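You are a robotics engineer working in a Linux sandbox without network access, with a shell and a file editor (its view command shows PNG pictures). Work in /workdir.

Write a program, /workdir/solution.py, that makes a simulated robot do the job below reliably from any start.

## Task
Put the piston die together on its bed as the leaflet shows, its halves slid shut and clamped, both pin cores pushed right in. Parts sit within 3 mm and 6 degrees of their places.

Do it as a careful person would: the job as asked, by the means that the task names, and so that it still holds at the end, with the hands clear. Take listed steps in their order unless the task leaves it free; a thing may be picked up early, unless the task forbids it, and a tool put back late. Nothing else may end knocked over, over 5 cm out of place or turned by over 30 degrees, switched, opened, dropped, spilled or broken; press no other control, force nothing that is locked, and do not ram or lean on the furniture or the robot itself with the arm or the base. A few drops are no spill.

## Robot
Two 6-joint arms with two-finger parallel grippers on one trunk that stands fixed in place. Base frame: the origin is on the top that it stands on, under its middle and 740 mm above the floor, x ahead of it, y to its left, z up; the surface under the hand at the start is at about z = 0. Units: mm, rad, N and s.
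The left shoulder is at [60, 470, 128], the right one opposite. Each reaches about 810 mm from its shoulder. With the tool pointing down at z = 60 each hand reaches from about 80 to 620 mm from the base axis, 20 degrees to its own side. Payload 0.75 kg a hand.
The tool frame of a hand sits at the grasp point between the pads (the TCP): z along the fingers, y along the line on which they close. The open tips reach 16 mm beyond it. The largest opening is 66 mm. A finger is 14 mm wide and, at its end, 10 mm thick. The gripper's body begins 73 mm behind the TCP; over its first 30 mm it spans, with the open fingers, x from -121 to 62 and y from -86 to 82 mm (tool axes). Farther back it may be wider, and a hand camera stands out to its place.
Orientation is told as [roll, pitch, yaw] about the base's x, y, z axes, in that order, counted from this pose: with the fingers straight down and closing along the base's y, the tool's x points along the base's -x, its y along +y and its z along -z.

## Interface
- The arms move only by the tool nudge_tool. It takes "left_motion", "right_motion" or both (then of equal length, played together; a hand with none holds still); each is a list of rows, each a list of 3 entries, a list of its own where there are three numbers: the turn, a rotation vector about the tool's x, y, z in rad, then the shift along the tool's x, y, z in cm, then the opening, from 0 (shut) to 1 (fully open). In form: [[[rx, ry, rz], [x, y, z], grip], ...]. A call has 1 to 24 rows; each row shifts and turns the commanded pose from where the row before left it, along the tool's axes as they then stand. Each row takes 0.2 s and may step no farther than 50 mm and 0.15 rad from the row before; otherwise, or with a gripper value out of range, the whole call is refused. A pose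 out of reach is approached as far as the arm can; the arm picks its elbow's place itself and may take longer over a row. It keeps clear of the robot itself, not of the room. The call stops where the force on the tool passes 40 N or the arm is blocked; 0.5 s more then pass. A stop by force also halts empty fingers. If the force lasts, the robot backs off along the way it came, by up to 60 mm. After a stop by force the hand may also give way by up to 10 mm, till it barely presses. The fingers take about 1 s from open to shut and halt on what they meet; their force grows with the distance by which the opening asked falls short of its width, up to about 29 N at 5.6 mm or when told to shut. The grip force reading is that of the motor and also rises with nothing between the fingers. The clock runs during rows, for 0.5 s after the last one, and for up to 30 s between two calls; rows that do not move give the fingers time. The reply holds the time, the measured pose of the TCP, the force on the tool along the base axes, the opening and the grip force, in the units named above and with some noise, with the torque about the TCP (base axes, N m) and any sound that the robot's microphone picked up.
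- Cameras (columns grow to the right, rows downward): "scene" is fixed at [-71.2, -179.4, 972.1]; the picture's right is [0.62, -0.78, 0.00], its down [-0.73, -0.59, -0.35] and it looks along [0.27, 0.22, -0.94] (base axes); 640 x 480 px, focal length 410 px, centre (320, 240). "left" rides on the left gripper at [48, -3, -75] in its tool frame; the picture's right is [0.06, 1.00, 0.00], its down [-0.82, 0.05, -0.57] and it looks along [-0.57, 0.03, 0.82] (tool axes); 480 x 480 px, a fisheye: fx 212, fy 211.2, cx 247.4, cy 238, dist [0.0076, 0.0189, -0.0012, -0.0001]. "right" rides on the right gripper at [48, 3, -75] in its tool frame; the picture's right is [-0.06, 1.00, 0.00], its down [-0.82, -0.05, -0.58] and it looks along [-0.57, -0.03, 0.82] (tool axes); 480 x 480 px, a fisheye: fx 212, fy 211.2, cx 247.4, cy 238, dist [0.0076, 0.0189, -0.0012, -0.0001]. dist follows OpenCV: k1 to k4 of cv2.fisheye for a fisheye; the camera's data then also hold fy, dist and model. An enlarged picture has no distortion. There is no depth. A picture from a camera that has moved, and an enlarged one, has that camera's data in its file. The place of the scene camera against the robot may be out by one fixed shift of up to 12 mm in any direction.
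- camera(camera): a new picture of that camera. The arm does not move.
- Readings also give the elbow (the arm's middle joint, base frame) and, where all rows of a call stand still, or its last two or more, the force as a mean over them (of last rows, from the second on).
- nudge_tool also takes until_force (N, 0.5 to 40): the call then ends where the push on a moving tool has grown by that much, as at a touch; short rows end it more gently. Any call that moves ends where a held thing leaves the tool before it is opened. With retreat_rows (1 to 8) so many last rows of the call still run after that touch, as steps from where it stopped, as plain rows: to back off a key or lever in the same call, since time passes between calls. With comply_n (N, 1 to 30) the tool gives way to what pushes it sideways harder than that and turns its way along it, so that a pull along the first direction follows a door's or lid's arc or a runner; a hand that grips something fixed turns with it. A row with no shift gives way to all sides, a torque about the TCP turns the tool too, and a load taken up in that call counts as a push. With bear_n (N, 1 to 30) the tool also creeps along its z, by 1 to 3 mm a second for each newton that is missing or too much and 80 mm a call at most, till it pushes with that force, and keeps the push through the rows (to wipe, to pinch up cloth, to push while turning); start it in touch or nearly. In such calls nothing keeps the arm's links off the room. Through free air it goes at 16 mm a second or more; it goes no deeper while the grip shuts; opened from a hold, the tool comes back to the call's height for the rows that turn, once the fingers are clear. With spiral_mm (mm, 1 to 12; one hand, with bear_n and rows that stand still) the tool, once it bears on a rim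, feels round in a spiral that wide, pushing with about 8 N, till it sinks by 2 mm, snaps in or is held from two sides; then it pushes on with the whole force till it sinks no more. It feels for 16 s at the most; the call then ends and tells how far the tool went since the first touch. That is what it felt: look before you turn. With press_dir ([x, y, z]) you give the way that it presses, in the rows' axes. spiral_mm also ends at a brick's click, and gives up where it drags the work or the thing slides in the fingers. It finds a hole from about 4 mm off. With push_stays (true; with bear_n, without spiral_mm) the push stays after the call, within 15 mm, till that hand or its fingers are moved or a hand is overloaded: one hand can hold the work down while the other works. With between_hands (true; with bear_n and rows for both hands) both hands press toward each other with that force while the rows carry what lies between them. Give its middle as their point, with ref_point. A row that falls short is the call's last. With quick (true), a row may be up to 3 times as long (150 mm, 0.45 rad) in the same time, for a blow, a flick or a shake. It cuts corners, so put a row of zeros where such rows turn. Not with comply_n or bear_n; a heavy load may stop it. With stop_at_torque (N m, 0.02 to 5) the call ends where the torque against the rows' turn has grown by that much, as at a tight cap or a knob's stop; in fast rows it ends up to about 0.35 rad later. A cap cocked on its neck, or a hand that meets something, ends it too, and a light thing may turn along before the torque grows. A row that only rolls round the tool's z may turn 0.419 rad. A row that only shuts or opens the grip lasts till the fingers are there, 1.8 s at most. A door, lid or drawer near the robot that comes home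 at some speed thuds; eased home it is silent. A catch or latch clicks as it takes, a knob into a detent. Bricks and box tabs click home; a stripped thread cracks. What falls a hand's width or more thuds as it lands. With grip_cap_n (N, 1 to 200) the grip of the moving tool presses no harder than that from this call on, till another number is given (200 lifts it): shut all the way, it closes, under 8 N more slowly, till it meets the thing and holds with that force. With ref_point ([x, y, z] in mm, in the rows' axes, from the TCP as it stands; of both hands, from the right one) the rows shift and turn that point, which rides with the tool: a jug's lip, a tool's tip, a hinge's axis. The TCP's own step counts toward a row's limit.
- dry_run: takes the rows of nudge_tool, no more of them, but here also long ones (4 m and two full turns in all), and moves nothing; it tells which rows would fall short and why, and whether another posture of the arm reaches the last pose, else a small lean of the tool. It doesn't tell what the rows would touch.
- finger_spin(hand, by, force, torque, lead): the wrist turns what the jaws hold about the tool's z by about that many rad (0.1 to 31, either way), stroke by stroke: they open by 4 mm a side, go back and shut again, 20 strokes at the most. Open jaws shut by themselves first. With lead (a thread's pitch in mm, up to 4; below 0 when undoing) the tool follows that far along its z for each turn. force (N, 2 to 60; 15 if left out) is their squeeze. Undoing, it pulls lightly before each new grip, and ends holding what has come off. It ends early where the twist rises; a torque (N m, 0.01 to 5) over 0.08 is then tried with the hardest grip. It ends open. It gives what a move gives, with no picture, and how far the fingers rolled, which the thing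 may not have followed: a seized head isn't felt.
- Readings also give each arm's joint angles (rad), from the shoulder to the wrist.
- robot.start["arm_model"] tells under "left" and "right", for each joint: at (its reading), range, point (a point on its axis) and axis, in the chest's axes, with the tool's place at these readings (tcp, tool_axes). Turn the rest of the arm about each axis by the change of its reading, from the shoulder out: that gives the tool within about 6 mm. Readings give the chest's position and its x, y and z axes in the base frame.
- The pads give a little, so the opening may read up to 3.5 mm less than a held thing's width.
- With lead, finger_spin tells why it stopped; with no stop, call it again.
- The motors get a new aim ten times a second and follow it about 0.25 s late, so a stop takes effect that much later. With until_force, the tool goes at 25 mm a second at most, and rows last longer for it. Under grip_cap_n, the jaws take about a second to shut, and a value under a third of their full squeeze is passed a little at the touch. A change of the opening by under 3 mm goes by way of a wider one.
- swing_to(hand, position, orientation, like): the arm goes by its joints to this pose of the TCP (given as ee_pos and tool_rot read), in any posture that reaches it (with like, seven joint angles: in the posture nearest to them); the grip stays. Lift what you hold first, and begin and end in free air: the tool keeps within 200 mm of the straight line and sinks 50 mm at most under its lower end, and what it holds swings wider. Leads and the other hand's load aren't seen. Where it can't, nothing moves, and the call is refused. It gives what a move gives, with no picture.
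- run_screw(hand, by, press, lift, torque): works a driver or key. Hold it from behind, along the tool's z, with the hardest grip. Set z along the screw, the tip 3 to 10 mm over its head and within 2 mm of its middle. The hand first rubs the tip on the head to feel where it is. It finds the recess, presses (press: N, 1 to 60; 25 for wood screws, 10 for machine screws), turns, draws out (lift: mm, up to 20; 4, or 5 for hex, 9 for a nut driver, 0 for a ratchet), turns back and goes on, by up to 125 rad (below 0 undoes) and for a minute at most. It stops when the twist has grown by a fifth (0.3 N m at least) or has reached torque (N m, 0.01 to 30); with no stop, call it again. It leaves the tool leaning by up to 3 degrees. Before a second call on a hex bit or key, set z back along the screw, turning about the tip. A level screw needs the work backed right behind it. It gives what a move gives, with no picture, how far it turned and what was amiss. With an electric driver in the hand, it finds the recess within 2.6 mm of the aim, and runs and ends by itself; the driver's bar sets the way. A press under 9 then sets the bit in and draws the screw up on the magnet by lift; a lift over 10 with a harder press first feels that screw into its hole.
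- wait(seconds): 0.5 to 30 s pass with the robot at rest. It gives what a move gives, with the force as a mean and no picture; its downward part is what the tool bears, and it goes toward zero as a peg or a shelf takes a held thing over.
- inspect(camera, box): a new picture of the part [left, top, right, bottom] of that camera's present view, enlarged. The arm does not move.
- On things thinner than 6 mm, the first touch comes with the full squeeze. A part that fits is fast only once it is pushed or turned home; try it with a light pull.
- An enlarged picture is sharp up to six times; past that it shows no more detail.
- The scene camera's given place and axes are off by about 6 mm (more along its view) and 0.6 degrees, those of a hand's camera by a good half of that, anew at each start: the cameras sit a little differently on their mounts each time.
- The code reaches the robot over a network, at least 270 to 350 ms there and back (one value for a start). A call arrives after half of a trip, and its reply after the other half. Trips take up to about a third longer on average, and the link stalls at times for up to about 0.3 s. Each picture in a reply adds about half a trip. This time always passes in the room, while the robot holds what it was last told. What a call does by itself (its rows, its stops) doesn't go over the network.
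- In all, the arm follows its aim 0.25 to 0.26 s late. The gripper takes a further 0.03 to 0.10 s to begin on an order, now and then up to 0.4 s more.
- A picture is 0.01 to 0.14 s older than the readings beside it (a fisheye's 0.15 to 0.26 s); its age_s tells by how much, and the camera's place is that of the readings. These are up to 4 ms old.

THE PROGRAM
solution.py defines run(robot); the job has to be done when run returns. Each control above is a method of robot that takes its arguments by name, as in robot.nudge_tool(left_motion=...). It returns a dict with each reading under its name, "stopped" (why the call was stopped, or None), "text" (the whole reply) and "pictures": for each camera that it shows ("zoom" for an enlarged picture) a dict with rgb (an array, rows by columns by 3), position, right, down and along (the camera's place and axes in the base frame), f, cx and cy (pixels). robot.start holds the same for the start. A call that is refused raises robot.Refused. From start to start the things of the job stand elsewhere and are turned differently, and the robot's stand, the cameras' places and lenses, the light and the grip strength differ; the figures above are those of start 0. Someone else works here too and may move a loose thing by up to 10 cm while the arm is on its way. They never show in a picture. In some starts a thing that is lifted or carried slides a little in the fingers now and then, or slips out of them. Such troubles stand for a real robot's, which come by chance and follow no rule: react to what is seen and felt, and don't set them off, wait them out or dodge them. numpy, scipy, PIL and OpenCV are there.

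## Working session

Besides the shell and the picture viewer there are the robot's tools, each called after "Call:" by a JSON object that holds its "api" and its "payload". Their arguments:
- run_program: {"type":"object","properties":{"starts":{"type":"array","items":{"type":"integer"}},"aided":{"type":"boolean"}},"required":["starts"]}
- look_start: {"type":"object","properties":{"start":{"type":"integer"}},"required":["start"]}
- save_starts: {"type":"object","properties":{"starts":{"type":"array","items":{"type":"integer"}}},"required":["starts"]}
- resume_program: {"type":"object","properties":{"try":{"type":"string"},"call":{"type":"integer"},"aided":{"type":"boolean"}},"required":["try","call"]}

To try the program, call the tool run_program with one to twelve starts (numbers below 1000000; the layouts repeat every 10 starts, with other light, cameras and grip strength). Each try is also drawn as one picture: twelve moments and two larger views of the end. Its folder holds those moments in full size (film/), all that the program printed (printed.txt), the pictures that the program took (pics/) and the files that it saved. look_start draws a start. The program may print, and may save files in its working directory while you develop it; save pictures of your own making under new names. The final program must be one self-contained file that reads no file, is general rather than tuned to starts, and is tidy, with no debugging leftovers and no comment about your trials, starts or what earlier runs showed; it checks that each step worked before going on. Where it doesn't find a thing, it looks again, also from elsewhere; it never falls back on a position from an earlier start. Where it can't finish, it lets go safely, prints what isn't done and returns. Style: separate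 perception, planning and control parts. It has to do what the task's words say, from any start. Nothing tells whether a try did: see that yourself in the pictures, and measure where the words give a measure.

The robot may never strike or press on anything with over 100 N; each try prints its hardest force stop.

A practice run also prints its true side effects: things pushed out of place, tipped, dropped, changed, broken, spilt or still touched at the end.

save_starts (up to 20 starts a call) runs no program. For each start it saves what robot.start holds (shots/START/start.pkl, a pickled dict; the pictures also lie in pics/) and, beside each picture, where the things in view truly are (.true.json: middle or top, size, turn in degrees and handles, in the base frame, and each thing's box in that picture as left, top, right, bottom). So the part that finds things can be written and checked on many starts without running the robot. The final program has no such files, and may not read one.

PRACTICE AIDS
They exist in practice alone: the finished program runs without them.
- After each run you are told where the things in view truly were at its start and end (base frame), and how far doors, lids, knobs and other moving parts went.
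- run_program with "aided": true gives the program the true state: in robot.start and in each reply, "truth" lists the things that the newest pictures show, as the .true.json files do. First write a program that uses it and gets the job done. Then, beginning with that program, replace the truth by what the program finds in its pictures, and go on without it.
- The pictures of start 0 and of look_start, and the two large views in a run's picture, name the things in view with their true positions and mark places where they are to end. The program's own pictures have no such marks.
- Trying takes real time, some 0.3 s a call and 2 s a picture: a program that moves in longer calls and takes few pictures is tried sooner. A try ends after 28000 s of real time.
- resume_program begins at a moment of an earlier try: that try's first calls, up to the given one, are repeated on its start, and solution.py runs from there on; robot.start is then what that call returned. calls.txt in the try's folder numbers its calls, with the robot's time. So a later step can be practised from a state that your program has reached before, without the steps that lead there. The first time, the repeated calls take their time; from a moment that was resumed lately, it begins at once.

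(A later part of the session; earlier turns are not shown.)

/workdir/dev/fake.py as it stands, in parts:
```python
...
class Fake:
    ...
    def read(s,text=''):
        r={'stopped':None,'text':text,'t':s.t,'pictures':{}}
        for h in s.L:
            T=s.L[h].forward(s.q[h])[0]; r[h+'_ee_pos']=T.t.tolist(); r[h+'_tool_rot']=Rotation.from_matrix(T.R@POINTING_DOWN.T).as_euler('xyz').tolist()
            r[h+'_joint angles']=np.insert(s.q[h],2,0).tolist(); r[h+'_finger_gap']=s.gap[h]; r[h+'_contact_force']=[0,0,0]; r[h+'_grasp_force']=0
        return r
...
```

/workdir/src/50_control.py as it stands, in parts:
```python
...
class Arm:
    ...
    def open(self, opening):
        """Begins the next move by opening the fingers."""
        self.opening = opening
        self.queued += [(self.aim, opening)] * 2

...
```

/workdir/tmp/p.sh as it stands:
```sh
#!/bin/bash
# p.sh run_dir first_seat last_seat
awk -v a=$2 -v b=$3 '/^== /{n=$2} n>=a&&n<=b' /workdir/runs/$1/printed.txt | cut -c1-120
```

```bash
cd /workdir && cat > tmp/stats.py <<'E'
import sys,re,glob,collections
rows=collections.defaultdict(list)
for pat in sys.argv[1:]:
  for d in sorted(glob.glob(f'/workdir/runs/{pat}*')):
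    try: L=open(d+'/printed.txt').read().split('\n')
    except: continue
    seat=None; cur=None
    for l in L:
        m=re.match(r'== (\d+) (.*) at call',l)
        if m: seat=(int(m[1]),m[2]); cur=dict(run=d.split('start')[-1],g=0,f=0,s=0,p=0,t=0,h=''); rows[seat].append(cur); continue
        if cur is None: continue
        if '] grasp ' in l: cur['g']+=1; cur['h']+=l.split()[2][0]
        if '] fed ' in l: cur['f']+=1
        if ' slip ' in l: cur['s']+=1
        if '] pressed' in l: cur['p']+=1
        if l.startswith(seat[1]+':'): cur['t']+=1
for seat in sorted(rows):
    print(f'{seat[0]:2d} {seat[1][:15]:15s}',' '.join(f"{c['run']}{c['h']}:"+(''.join(f'{k}{c[k]}' for k in 'fspt' if c[k]) or '.') for c in rows[seat]))
E
python tmp/stats.py 021 022 023 024 025 029 030; tmp/p.sh 030_start44 9 11 | head -150
```

```text
 0 right side core 9l:f1 1l:f1 9l:. 32l:. 41l:. 44l:. 47l:. 48l:.
 1 left side core  9l:f1 1l:f2 9l:. 32l:. 41l:. 44l:. 47l:. 48l:.
 2 wedge core      9l:f1 1l:f1 9l:. 32l:. 41l:. 44l:. 47llllll:t6 48l:.
 3 left half       9l:f1 1l:f1 9l:s3 9l:. 32l:. 41l:s2 44l:. 48lll:f7t2
 4 right half      9r:. 1r:f1 9r:. 9r:. 32r:. 41r:s3 44r:. 48r:.
 5 far clamp       1l:f1 9lllll:t4 9l:. 32l:. 41l:. 44l:. 48l:.
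 6 near clamp      1l:f1 9l:. 9l:. 32l:. 41l:. 44l:. 48l:.
 7 left pin core   1l:f1 9l:f1 9l:p2 32ll:f2s1t1 41l:. 44l:. 48l:f1
 8 right pin core  1r:f6s2 9r:f1 32r:. 41r:f1 44r:f1 48r:.
 9 ring insert     9lr:t6 9l:p2 32l:p1 41l:p1 44ll:f8s2p2t1 48l:p1
10 left dowel      9r:f7t1 32r:. 41r:. 44r:f3 48r:.
11 right dowel     9r:f7t1 32r:. 41r:f1 44r:. 48r:.
12 foam filter     9r:. 32r:f1 41r:. 44r:f1 48rr:f7s3t1
13 crown die       9r:. 32r:. 41r:. 44r:. 48r:.
14 pouring cup     9r:. 32r:. 41r:. 44r:. 48r:.
15 feeder sleeve   9r:f2 32r:. 41r:. 44r:f1 48r:.
== 9 ring insert at call 225 t=502 wall=465 cpu=88
  [227] grasp left 11.12 [0.01 1.   0.  ] [0.48 0.87 0.  ]
  [233] at grasp [-1.23 -1.12 -0.66]
  [234] at grasp [-0.95 -1.09 -0.52]
  [236] look failed
  [236] held True  [-0.2   0.23  0.11] [ 0.76  0.71 -0.76] 50.4
  [240] held True slip [-1.82 -0.06  0.82] [ -6.   -12.6   -0.78] 50.7
  [242] line 8.21 [ 0.69 -1.11  0.  ] 0.54
  [244] held True  [-0.07  0.03  0.23] [-0.5  -1.17  0.03] 50.7
  [244] line 6.76 [ 0.51 -1.51  0.  ] 1.49
  [246] held True  [ 0.19 -0.02 -0.4 ] [ 0.34  1.64 -0.08] 50.7
  [246] line 2.82 [ 0.94  0.9  -0.  ] 1.72
  [248] line 2.58 [-0.2  -1.39  0.  ] 1.42
  [250] held True  [0.45 0.16 0.15] [ 1.33 -3.42  0.29] 50.7
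  [250] line 0.15 [-0.02 -0.38  0.  ] 3.49
  [252] held True  [-0.52 -0.12  0.19] [-1.13  1.8  -0.61] 50.7
  [252] line 1.64 [-0.91  0.34  0.  ] 1.90
  [253] feed 8.84 [0.17 0.42 0.  ] [ 1.6 -5.1  1. ]
  [254] feed 8.63 [0.16 0.44 0.  ] [ 1.6 -4.7  3.8]
  [255] feed 8.92 [0.13 0.12 0.  ] [-4.7 10.1  7.8]
  [256] feed 8.80 [-0.13 -0.55  0.  ] [-4.8 10.3 10.3]
  [257] held True  [ 0.35 -0.08 -0.99] [-0.06  3.38  0.48] 50.7
  [257] fed 9.99 [0.2  0.02 0.  ]
  [259] held True  [-0.4   0.02  0.83] [ 0.44 -2.74  0.17] 50.7
  [261] line 6.77 [1.05 0.53 0.  ] 0.66
  [263] line 5.45 [ 1.05 -0.79  0.  ] 0.96
  [265] line 4.32 [ 0.8  -0.64  0.  ] 1.66
  [267] held True  [-0.25  0.06  0.44] [ 0.2  -1.05  0.05] 50.7
  [267] line 1.31 [0.17 0.4  0.  ] 0.76
  [268] feed 9.20 [0.07 0.7  0.  ] [ 1.6 -5.6  0. ]
  [269] feed 8.45 [0.01 0.   0.  ] [ 2.6 -5.9  2.5]
  [270] feed 8.74 [-0.02 -0.12  0.  ] [-3.2  7.2  6.4]
  [271] feed 8.82 [-0.08 -0.05  0.  ] [-3.4  9.4  9.1]
  [272] fed 9.12 [-0.13 -0.27  0.  ]
  [276] held True  [-0.17  0.03  0.35] [-0.49 -1.62 -0.2 ] 50.7
  [276] line 8.91 [ 0.33 -0.23  0.  ] 1.25
  [277] feed 9.42 [-0.26 -0.66  0.  ] [-2.7  7.2  1.5]
  [278] feed 9.30 [-0.3  -0.78  0.  ] [-1.7  6.5  4.6]
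  [279] feed 9.18 [-0.3 -0.8  0. ] [-2.   4.1 10.3]
  [280] held True  [ 0.3  -0.04 -0.7 ] [0.38 2.94 0.1 ] 50.7
  [280] fed 10.20 [ 0.26 -0.3   0.  ]
  [282] held True  [-0.26  0.03  0.54] [-0.31 -2.21 -0.11] 50.7
  [284] held True  [ 0.14  0.01 -0.41] [-0.3   1.17  0.07] 50.7
  [284] line 7.00 [0.07 1.32 0.  ] 1.44
  [286] line 4.74 [ 1.2 -1.8  0. ] 0.92
  [288] line 4.36 [ 0.64  0.18 -0.  ] 0.81
  [289] feed 10.24 [-1.15  0.14 -0.  ] [-4.   9.8  6.2]
  [290] feed 10.23 [-1.22  0.29 -0.  ] [-3.4  7.3  4.5]
  [291] feed 9.31 [-1.19  0.2  -0.  ] [ 1.2 -4.3  1.9]
  [292] feed 8.86 [-1.18 -0.07 -0.  ] [-0.2 -1.   9.8]
  [293] fed 9.23 [-1.29 -0.17  0.  ]
  [295] held True  [-0.16 -0.03  0.38] [-0.17 -1.41  0.24] 50.7
  [297] held True  [ 0.04  0.05 -0.24] [ 0.78  1.35 -0.01] 50.7
  [297] line 7.76 [ 0.75 -0.54  0.  ] 1.49
  [299] held True  [ 0.16 -0.08 -0.28] [-0.03  1.92  0.  ] 50.7
  [299] line 4.82 [0.34 0.94 0.  ] 1.96
  [301] held True  [-0.34  0.11  0.67] [-0.03 -3.29 -0.13] 50.7
  [301] line 3.13 [-0.38 -0.14  0.  ] 3.07
  [303] held True  [ 0.2  -0.05 -0.48] [-0.31  2.1   0.19] 50.7
  [303] line 1.92 [-0.39 -0.31  0.  ] 2.02
  [305] line 1.58 [-0.57 -0.49  0.  ] 0.56
  [306] feed 10.13 [ 0.02 -1.33  0.  ] [-3.1  5.5  5.5]
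  [307] feed 9.99 [ 0.07 -1.36  0.  ] [-2.5  4.6  2.2]
  [308] feed 9.97 [ 0.06 -1.32  0.  ] [-2.8  3.9  7.1]
  [309] feed 9.93 [ 0.04 -1.37  0.  ] [-3.6  7.6 11.4]
  [310] fed 10.23 [ 0.19 -1.25  0.  ]
  [312] held True  [-0.22  0.02  0.55] [ 0.36 -2.08  0.11] 50.7
  [314] held True  [ 0.21 -0.1  -0.6 ] [-0.48  2.59 -0.22] 50.7
  [314] line 7.45 [0.75 0.13 0.  ] 2.64
  [316] line 4.56 [ 1.42 -0.93  0.  ] 1.21
  [318] line 4.92 [ 0.91 -0.6   0.  ] 1.60
  [320] held True  [-0.09  0.07  0.32] [ 0.19 -1.38 -0.12] 50.7
  [320] line 1.65 [-0.02  0.43  0.  ] 0.96
  [321] feed 9.09 [ 0.07 -0.47  0.  ] [ 1.1 -6.9  0.7]
  [322] feed 8.77 [ 0.1  -0.49  0.  ] [ 1.6 -5.6  2.8]
  [323] feed 9.11 [ 0.09 -0.61  0.  ] [-3.7  9.5  8.7]
  [324] feed 9.10 [ 0.03 -1.08  0.  ] [-4.6 10.4 11.4]
  [325] held True  [ 0.2  -0.04 -0.59] [-0.46  2.38 -0.01] 50.7
  [325] fed 10.00 [ 0.04 -0.74  0.  ]
  [327] held True  [-0.26  0.    0.59] [ 0.14 -1.88  0.13] 50.7
  [329] line 7.59 [0.67 0.98 0.  ] 0.81
  [331] line 4.27 [-0.71  0.6  -0.  ] 0.44
  [333] line 3.51 [ 0.37 -0.03  0.  ] 1.09
  [334] feed 8.77 [-0.74  0.38  0.  ] [ 1.  -6.2  2.4]
  [335] feed 9.31 [-0.66  0.4   0.  ] [-3.   6.4  4.3]
  [336] feed 9.23 [-0.49  0.37  0.  ] [-5.1 10.5  6.7]
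  [337] feed 9.13 [-0.51  0.39  0.  ] [-3.5  8.6 11.7]
  [338] fed 9.65 [-0.46  0.41  0.  ]
  [340] held True  [-0.27  0.07  0.46] [ 0.73 -1.39  0.09] 50.7
ring insert: the ring insert doesn't go in
  [343] look failed
  [343] held False  [-0.  0.  0.] [0. 0. 0.] 50.7
  [345] look failed
  [345] held True slip [ 2.3  -0.05 -3.99] [ 4.27 25.42 -0.46] 50.4
  [345] line 11.90 [-1.16  5.58  0.  ] 26.14
  [346] !! None None left hand out of reach, approached as far as the arm can: row 4 (row 4: the arm would meet the robo
  [353] grasp left 39.05 [-0.45  0.88  0.17] [0.98 0.03 0.17]
  [358] at grasp [-0.82  0.44 -0.41]
  [360] look failed
  [360] held True  [-0.22  0.1   0.52] [-0.13 -1.34  0.04] 50.9
  [366] line 7.50 [-0.42 -0.39  0.  ] 0.60
  [367] feed 7.76 [-0.54 -0.64  0.  ] [ 0.2 -2.2  5.7]
  [368] feed 7.74 [-0.55 -0.66  0.  ] [-1.6  1.8 15.6]
  [369] fed 7.46 [-0.63 -1.01  0.  ]
  [373] pressed [ 0.53  0.51 -2.96] [-1.6  3.  15.4]
  [374] pressed [ 0.6   0.86 -3.03] [-3.9  4.6 19.7]
    judge [0.89 0.53]
  [377] done [ 0.48  0.07 -0.32] 1.29
== 10 left dowel at call 377 t=796 wall=816 cpu=152
  [380] grasp right 7.49 [-0.03  0.99  0.16] [0.67 0.72 0.17]
  [385] at grasp [ 1.27 -1.33 -0.15]
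  [386] at grasp [-0.17 -0.7   0.49]
  [396] line 4.06 [-0.47 -0.82 -0.  ] 0.36
  [398] line 3.92 [-0.41 -0.59  0.  ] 0.40
  [399] feed 10.01 [0.99 2.36 0.  ] [0.4 0.5 1.5]
  [400] feed 9.75 [0.98 2.19 0.  ] [-0.2  1.3  4.4]
  [401] feed 9.61 [0.89 2.12 0.  ] [-0.5 -2.7  6. ]
  [402] feed 9.38 [1.47 2.96 0.  ] [1.  1.1 9.5]
  [403] held True  [-0.02  0.07 -0.33] [-0.48 -1.04 -0.09] 9.0
  [403] fed 9.69 [1.4  2.43 0.  ]
  [405] held True  [-0.19 -0.04 -0.01] [ 0.34 -1.29  0.06] 9.0
  [407] line 8.48 [0.34 1.99 0.  ] 0.42
  [409] line 5.50 [0.02 0.61 0.  ] 0.11
  [410] feed 9.49 [0.44 1.06 0.  ] [2.  6.8 0.7]
  [411] feed 9.00 [0.36 0.87 0.  ] [2.6 7.6 1.9]
  [412] feed 8.80 [0.07 0.82 0.  ] [1.9 4.8 1.6]
  [413] feed 8.54 [-0.05  0.8   0.  ] [1.6 3.9 6.5]
  [414] fed 8.46 [0.15 1.01 0.  ]
  [418] line 3.01 [-1.28 -2.8   0.  ] 1.64
  [420] line 6.25 [0.95 0.77 0.  ] 0.84
  [422] line 5.26 [0.22 0.75 0.  ] 0.97
  [423] feed 9.12 [0.5  1.38 0.  ] [2.8 7.3 1.8]
  [424] feed 9.08 [0.52 1.44 0.  ] [2.9 7.4 0.9]
  [425] feed 9.06 [0.46 1.34 0.  ] [2.8 5.6 3. ]
  [426] feed 8.81 [0.44 1.18 0.  ] [1.6 3.1 5.2]
  [427] fed 8.68 [0.03 1.06 0.  ]
  [431] line 7.09 [-0.95 -1.04  0.  ] 1.22
  [433] line 6.19 [0.17 1.6  0.  ] 0.65
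  [435] line 3.72 [-0.22  1.42  0.  ] 0.14
  [437] line 2.30 [0.02 0.57 0.  ] 0.47
  [438] feed 8.36 [-0.49  1.2   0.  ] [-0.3 -0.7  4. ]
  [439] feed 8.07 [-0.34  0.89  0.  ] [0.  2.8 7.4]
  [440] feed 3.71 [-0.62 -0.22  0.  ] [-0.9 -3.8 -2.1]
  [441] feed 0.04 [-0.5   0.26  0.  ] [-2.6 -7.9  2.5]
    judge [0.91 0.59]
  [443] done [-0.48  0.49  0.28] 0.27
== 11 right dowel at call 443 t=935 wall=963 cpu=178
  [444] grasp right 3.34 [-0.68 -0.73 -0.  ] [0.86 0.51 0.  ]
  [450] at grasp [ 0.06 -0.47  1.04]
  [452] held True  [-0.01  0.14 -0.05] [-1.23 -0.51 -0.68] 8.6
```

```bash
cd /workdir && cat > tmp/die.py <<'E'
import sys,pickle,numpy as np,re
np.set_printoptions(precision=2,suppress=True,linewidth=170)
for run in sys.argv[1:]:
    d='/workdir/runs/'+run; S=pickle.load(open(d+'/states.pkl','rb'))
    marks=[(int(m[2]),m[1]) for m in re.finditer(r'== \d+ (.*) at call (\d+)',open(d+'/printed.txt').read())]+[(max(S),'end')]
    print(run)
    for c,name in marks[4:]:
        k=max(x for x in S if x<=c); th={n:p for _,n,p,f in S[k]['things']}
        bt,bR=th['bed']; out=[]
        for n in('left half','right half'):
            t,R=th[n]; rel=bR.T@(t-bt); Q=bR.T@R
            out.append(f'{rel[0]:5.2f} {rel[1]:6.2f} {rel[2]-21.7:5.2f} yaw {np.degrees(np.arctan2(Q[1,0],Q[0,0])):5.2f}')
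        print(f'  before {name:16s} {k:4d}',' | '.join(out))
E
python tmp/die.py 030_start48 030_start44 030_start41 029_start32
```

```text
030_start48
  before right half        221  0.00  -0.00 -0.00 yaw -0.00 | 108.69 -151.92 -21.72 yaw  6.55
  before far clamp         241  0.55   0.13 -0.27 yaw -0.10 |  0.00  -0.00 -0.00 yaw -0.00
  before near clamp        263  0.18  -0.30 -0.86 yaw -0.31 |  0.91  -0.18  0.76 yaw -0.87
  before left pin core     284 -0.07  -0.28  0.24 yaw -0.26 |  0.27  -0.98  0.34 yaw -0.37
  before right pin core    327  0.93   0.05 -1.22 yaw -0.19 |  0.66  -0.98 -0.42 yaw -0.36
  before ring insert       352  0.65   0.74 -0.92 yaw -0.11 |  0.75  -0.43 -0.95 yaw -0.01
  before left dowel        386  0.66  -0.36  1.00 yaw  0.48 |  0.65   0.59 -0.19 yaw -0.13
  before right dowel       409  0.13   0.83 -0.49 yaw  0.10 |  0.23  -0.13 -0.59 yaw -0.43
  before foam filter       429 -0.07   1.38 -0.99 yaw  0.23 | -0.02   0.18 -0.40 yaw -0.32
  before crown die         567 -0.33   1.17  1.42 yaw -1.80 | -0.24   0.47  0.65 yaw -1.13
  before pouring cup       586 -0.10   1.24  1.27 yaw -1.61 | -0.17   0.69  0.61 yaw -1.41
  before feeder sleeve     605 -0.80   1.31  0.96 yaw -1.14 | -0.25   0.61  0.71 yaw -1.35
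  before end               631 -0.32   1.26  1.41 yaw -1.04 | -0.30   0.93  1.09 yaw -1.25
030_start44
  before right half        108 -0.00   0.00 -0.00 yaw  0.00 | 40.78 -177.07 -21.60 yaw  8.35
  before far clamp         130  0.43   0.77 -0.15 yaw -0.13 | -0.00   0.00 -0.00 yaw  0.00
  before near clamp        151  0.21   0.02  0.95 yaw -0.02 |  0.40   0.72  0.84 yaw -0.09
  before left pin core     170  0.16   0.61  0.59 yaw -0.06 |  0.29  -0.19  0.45 yaw -0.10
  before right pin core    200 -0.22   0.12 -0.09 yaw -0.68 |  0.25  -0.38  0.17 yaw  0.52
  before ring insert       225  0.37   0.50 -0.07 yaw -1.33 |  0.56  -0.56 -1.55 yaw -0.67
  before left dowel        377 -0.09   1.23  0.86 yaw -0.39 |  0.73   0.65  1.43 yaw -0.04
  before right dowel       443 -0.61  -0.06 -1.29 yaw -1.11 | -0.12  -0.82 -0.64 yaw -1.65
  before foam filter       467 -0.61   1.06 -0.84 yaw -0.53 |  0.21  -0.33 -0.16 yaw -0.47
  before crown die         489 -0.33   0.45  0.02 yaw -1.00 |  0.25  -0.23 -0.22 yaw -0.54
  before pouring cup       516 -0.17   0.37  0.37 yaw -0.89 | -0.52  -0.23  0.34 yaw  0.03
  before feeder sleeve     544 -0.14   0.28  0.17 yaw -1.21 |  0.84  -0.36  0.49 yaw -0.10
  before end               572 -0.16   0.31  0.17 yaw -0.98 |  0.49  -0.17  0.52 yaw -0.32
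030_start41
  before right half        116  0.00  -0.00  0.00 yaw -0.00 | 140.86 -145.54 -21.61 yaw -11.86
  before far clamp         144  0.39   0.38  0.81 yaw  0.13 |  0.00  -0.00  0.00 yaw -0.00
  before near clamp        166  0.31   0.69  0.24 yaw -0.02 | -0.10  -0.63 -0.08 yaw -0.65
  before left pin core     187  0.08   0.62  0.08 yaw  0.56 | -0.07  -0.34  0.38 yaw  0.33
  before right pin core    210  0.24  -0.28 -0.40 yaw -0.18 | -0.21  -0.76 -0.05 yaw  0.13
  before ring insert       251  0.41   0.36 -0.45 yaw -0.17 |  0.16  -0.17 -0.42 yaw  1.12
  before left dowel        275  0.57   0.26  0.28 yaw  0.33 | -0.31  -0.56 -0.11 yaw  0.50
  before right dowel       296  0.37   0.48 -0.34 yaw  0.67 | -0.06  -0.17 -0.39 yaw  0.05
  before foam filter       331  0.29   0.67 -0.63 yaw  0.72 | -0.30  -0.44 -1.69 yaw  0.43
  before crown die         354  0.63   0.23 -0.71 yaw  0.55 |  0.08  -0.11 -0.48 yaw  0.82
  before pouring cup       374  0.23  -0.09  0.36 yaw  0.69 | -0.31   0.38  0.53 yaw  1.09
  before feeder sleeve     394  0.23  -0.09  0.36 yaw  0.69 |  0.34   0.26  0.44 yaw  0.68
  before end               415  0.60   0.13  0.34 yaw  0.42 | -0.15   0.39  0.29 yaw  0.84
029_start32
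  before right half        108 -0.00   0.00  0.00 yaw -0.00 | 94.50 -135.10 -21.78 yaw  8.61
  before far clamp         128  0.49   0.54 -0.03 yaw -0.51 | -0.00   0.00  0.00 yaw -0.00
  before near clamp        148  0.19  -0.10  1.15 yaw -0.18 |  0.38   0.77  0.94 yaw -0.39
  before left pin core     168  0.18   0.45  0.15 yaw -0.26 |  0.24   0.36  0.34 yaw  0.15
  before right pin core    228  0.29  -0.22 -0.04 yaw -0.75 |  0.52  -1.23 -0.15 yaw  0.33
  before ring insert       253  0.35   0.24 -0.00 yaw -1.02 |  0.51  -0.68  0.64 yaw -0.26
  before left dowel        282  0.24   0.29  0.57 yaw -0.12 |  0.12  -0.22  0.42 yaw  0.15
  before right dowel       305  0.21  -0.03  0.17 yaw -0.29 |  0.38  -0.28 -0.31 yaw -0.39
  before foam filter       331 -0.09   0.71 -1.25 yaw  0.18 | -0.05  -0.53 -1.66 yaw -0.32
  before crown die         355  0.13   0.04 -0.28 yaw -0.01 |  0.01  -0.25 -0.26 yaw  0.49
  before pouring cup       375  0.09   0.37  0.47 yaw -0.26 | -0.33  -0.33  0.04 yaw  0.52
  before feeder sleeve     398  0.14   0.33  0.37 yaw -0.25 | -0.12  -0.17  0.05 yaw  0.42
  before end               421  0.48  -0.01  0.80 yaw -0.18 |  0.03  -0.06  0.16 yaw  0.67
```

```bash
cd /workdir && tmp/p.sh 030_start48 3 3 | head -40; tmp/p.sh 030_start41 3 4
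```

```text
== 3 left half at call 86 t=223 wall=210 cpu=51
  [87] grasp left 3.58 [ 0.93 -0.36  0.  ] [1.   0.03 0.  ]
  [93] at grasp [-0.95  0.63 -1.22]
  [94] at grasp [-0.72  0.06  1.51]
  [95] at grasp [ 0.99 -0.67  1.97]
  [97] held False  [ 0. -0.  0.] [0. 0. 0.] 11.9
  [100] held False  [ 0. -0.  0.] [0. 0. 0.] 11.9
  [102] held False  [ 0. -0.  0.] [0. 0. 0.] 11.9
  [102] line 5.53 [ 0.18  0.49 -0.  ] 0.42
  [103] feed 3.89 [ 1.95  1.63 -0.  ] [ 2.1 -3.4  4.9]
  [104] feed 3.85 [2.71 0.01 0.  ] [-0.6  2.1 11.9]
  [105] held False  [ 0. -0.  0.] [0. 0. 0.] 11.9
  [105] fed 3.83 [ 2.78 -0.27  0.  ]
  [107] held False  [ 0. -0.  0.] [0. 0. 0.] 11.9
  [109] held False  [ 0. -0.  0.] [0. 0. 0.] 11.9
  [109] line 3.12 [-0.33  2.15 -0.  ] 0.97
  [111] held False  [ 0. -0.  0.] [0. 0. 0.] 11.9
  [111] line 1.37 [ 0.64 -1.38  0.  ] 0.41
  [113] held False  [ 0. -0.  0.] [0. 0. 0.] 11.9
  [113] line 1.85 [-1.11  0.41 -0.  ] 1.00
  [115] held False  [ 0. -0.  0.] [0. 0. 0.] 11.9
  [115] line 1.93 [ 0.18 -2.47  0.  ] 0.40
  [117] held False  [ 0. -0.  0.] [0. 0. 0.] 11.9
  [117] line 1.61 [ 0.79 -1.48  0.  ] 0.65
  [119] held False  [ 0. -0.  0.] [0. 0. 0.] 11.9
  [119] line 1.41 [ 0.21 -0.78  0.  ] 0.83
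  [120] feed 6.37 [ 0.79 -0.73  0.  ] [-1.1  2.3 -6. ]
  [121] feed 4.97 [-0.17 -1.1   0.  ] [-0.8  3.5 -6.1]
  [122] feed 4.18 [ 0.76 -3.04  0.  ] [ 2.7 -7.   2.3]
  [123] feed 4.15 [ 1.05 -3.22  0.  ] [ 1.3 -4.8  7.2]
  [124] feed 4.17 [ 1.06 -3.32  0.  ] [-1.5  8.1  4.6]
  [125] held False  [ 0. -0.  0.] [0. 0. 0.] 11.9
  [125] fed 3.91 [ 1.08 -3.28  0.  ]
  [127] held False  [ 0. -0.  0.] [0. 0. 0.] 11.9
  [129] held False  [ 0. -0.  0.] [0. 0. 0.] 11.9
  [129] line 4.15 [-0.6   1.61 -0.  ] 1.67
  [131] held False  [ 0. -0.  0.] [0. 0. 0.] 11.9
  [131] line 4.34 [ 1.6  -2.76  0.  ] 0.67
  [133] held False  [ 0. -0.  0.] [0. 0. 0.] 11.9
  [133] line 3.86 [ 1.28 -0.85  0.  ] 1.16
== 3 left half at call 88 t=213 wall=201 cpu=47
  [89] grasp left 3.54 [ 1.   -0.06 -0.  ] [ 1.    0.05 -0.  ]
  [94] at grasp [ 1.2  -1.13 -0.82]
  [95] at grasp [ 0.7  -1.06 -0.21]
  [97] look failed
  [97] held True slip [-1.7   0.01  0.37] [-0.03 -0.18  5.81] 12.2
  [100] held True slip [-0.37  0.98  0.04] [0.55 0.56 5.99] 11.3
  [102] line 4.87 [1.36 2.04 0.  ] 0.28
  [104] line 3.11 [ 1.49  0.56 -0.  ] 0.35
  [106] line 2.30 [1.2  0.97 0.  ] 0.35
  [108] line 1.79 [ 1.12 -0.27 -0.  ] 0.49
  [110] line -0.07 [0.23 0.8  0.  ] 0.17
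  [111] feed 2.23 [-0.75  1.88  0.  ] [ 0.  -0.7 -5.5]
  [112] feed 0.13 [-0.36  0.92  0.  ] [-1.6  2.9 11.2]
  [114] slid -0.50 [-2.2  8.  -4.5]
    judge [0.75 0.64]
  [116] done [ 0.36 -0.54  0.43] 0.58
== 4 right half at call 116 t=267 wall=256 cpu=57
  [119] grasp right 3.80 [ 0.99 -0.16  0.  ] [ 1.    0.05 -0.  ]
  [125] at grasp [-0.56  1.17  1.08]
  [126] at grasp [-0.75  1.38  2.16]
  [127] at grasp [-0.32 -0.07  2.89]
  [129] look failed
  [129] held True slip [-0.72  0.46  0.09] [ 0.46 -0.47 -5.16] 13.1
  [132] held True slip [-0.9  -1.09  0.42] [ 0.24 -1.27 -6.07] 11.9
  [134] held True slip [ 0.49 -0.16 -0.26] [-0.77  1.99 -1.4 ] 11.9
  [134] line 5.50 [ 1.11 -1.11 -0.  ] 2.51
  [136] line 4.70 [ 1.46 -0.33 -0.  ] 0.55
  [138] line 3.28 [ 0.07 -0.44 -0.  ] 0.47
  [139] feed 3.94 [0.03 0.76 0.  ] [ 0.4  0.1 -5.4]
  [140] feed -0.04 [0.11 1.66 0.  ] [ 0.6 -0.2  8.4]
  [142] slid -0.38 [ -2.7 -10.   -5.2]
    judge [0.84 0.78]
  [144] done [0.17 0.13 0.36] 0.10
```

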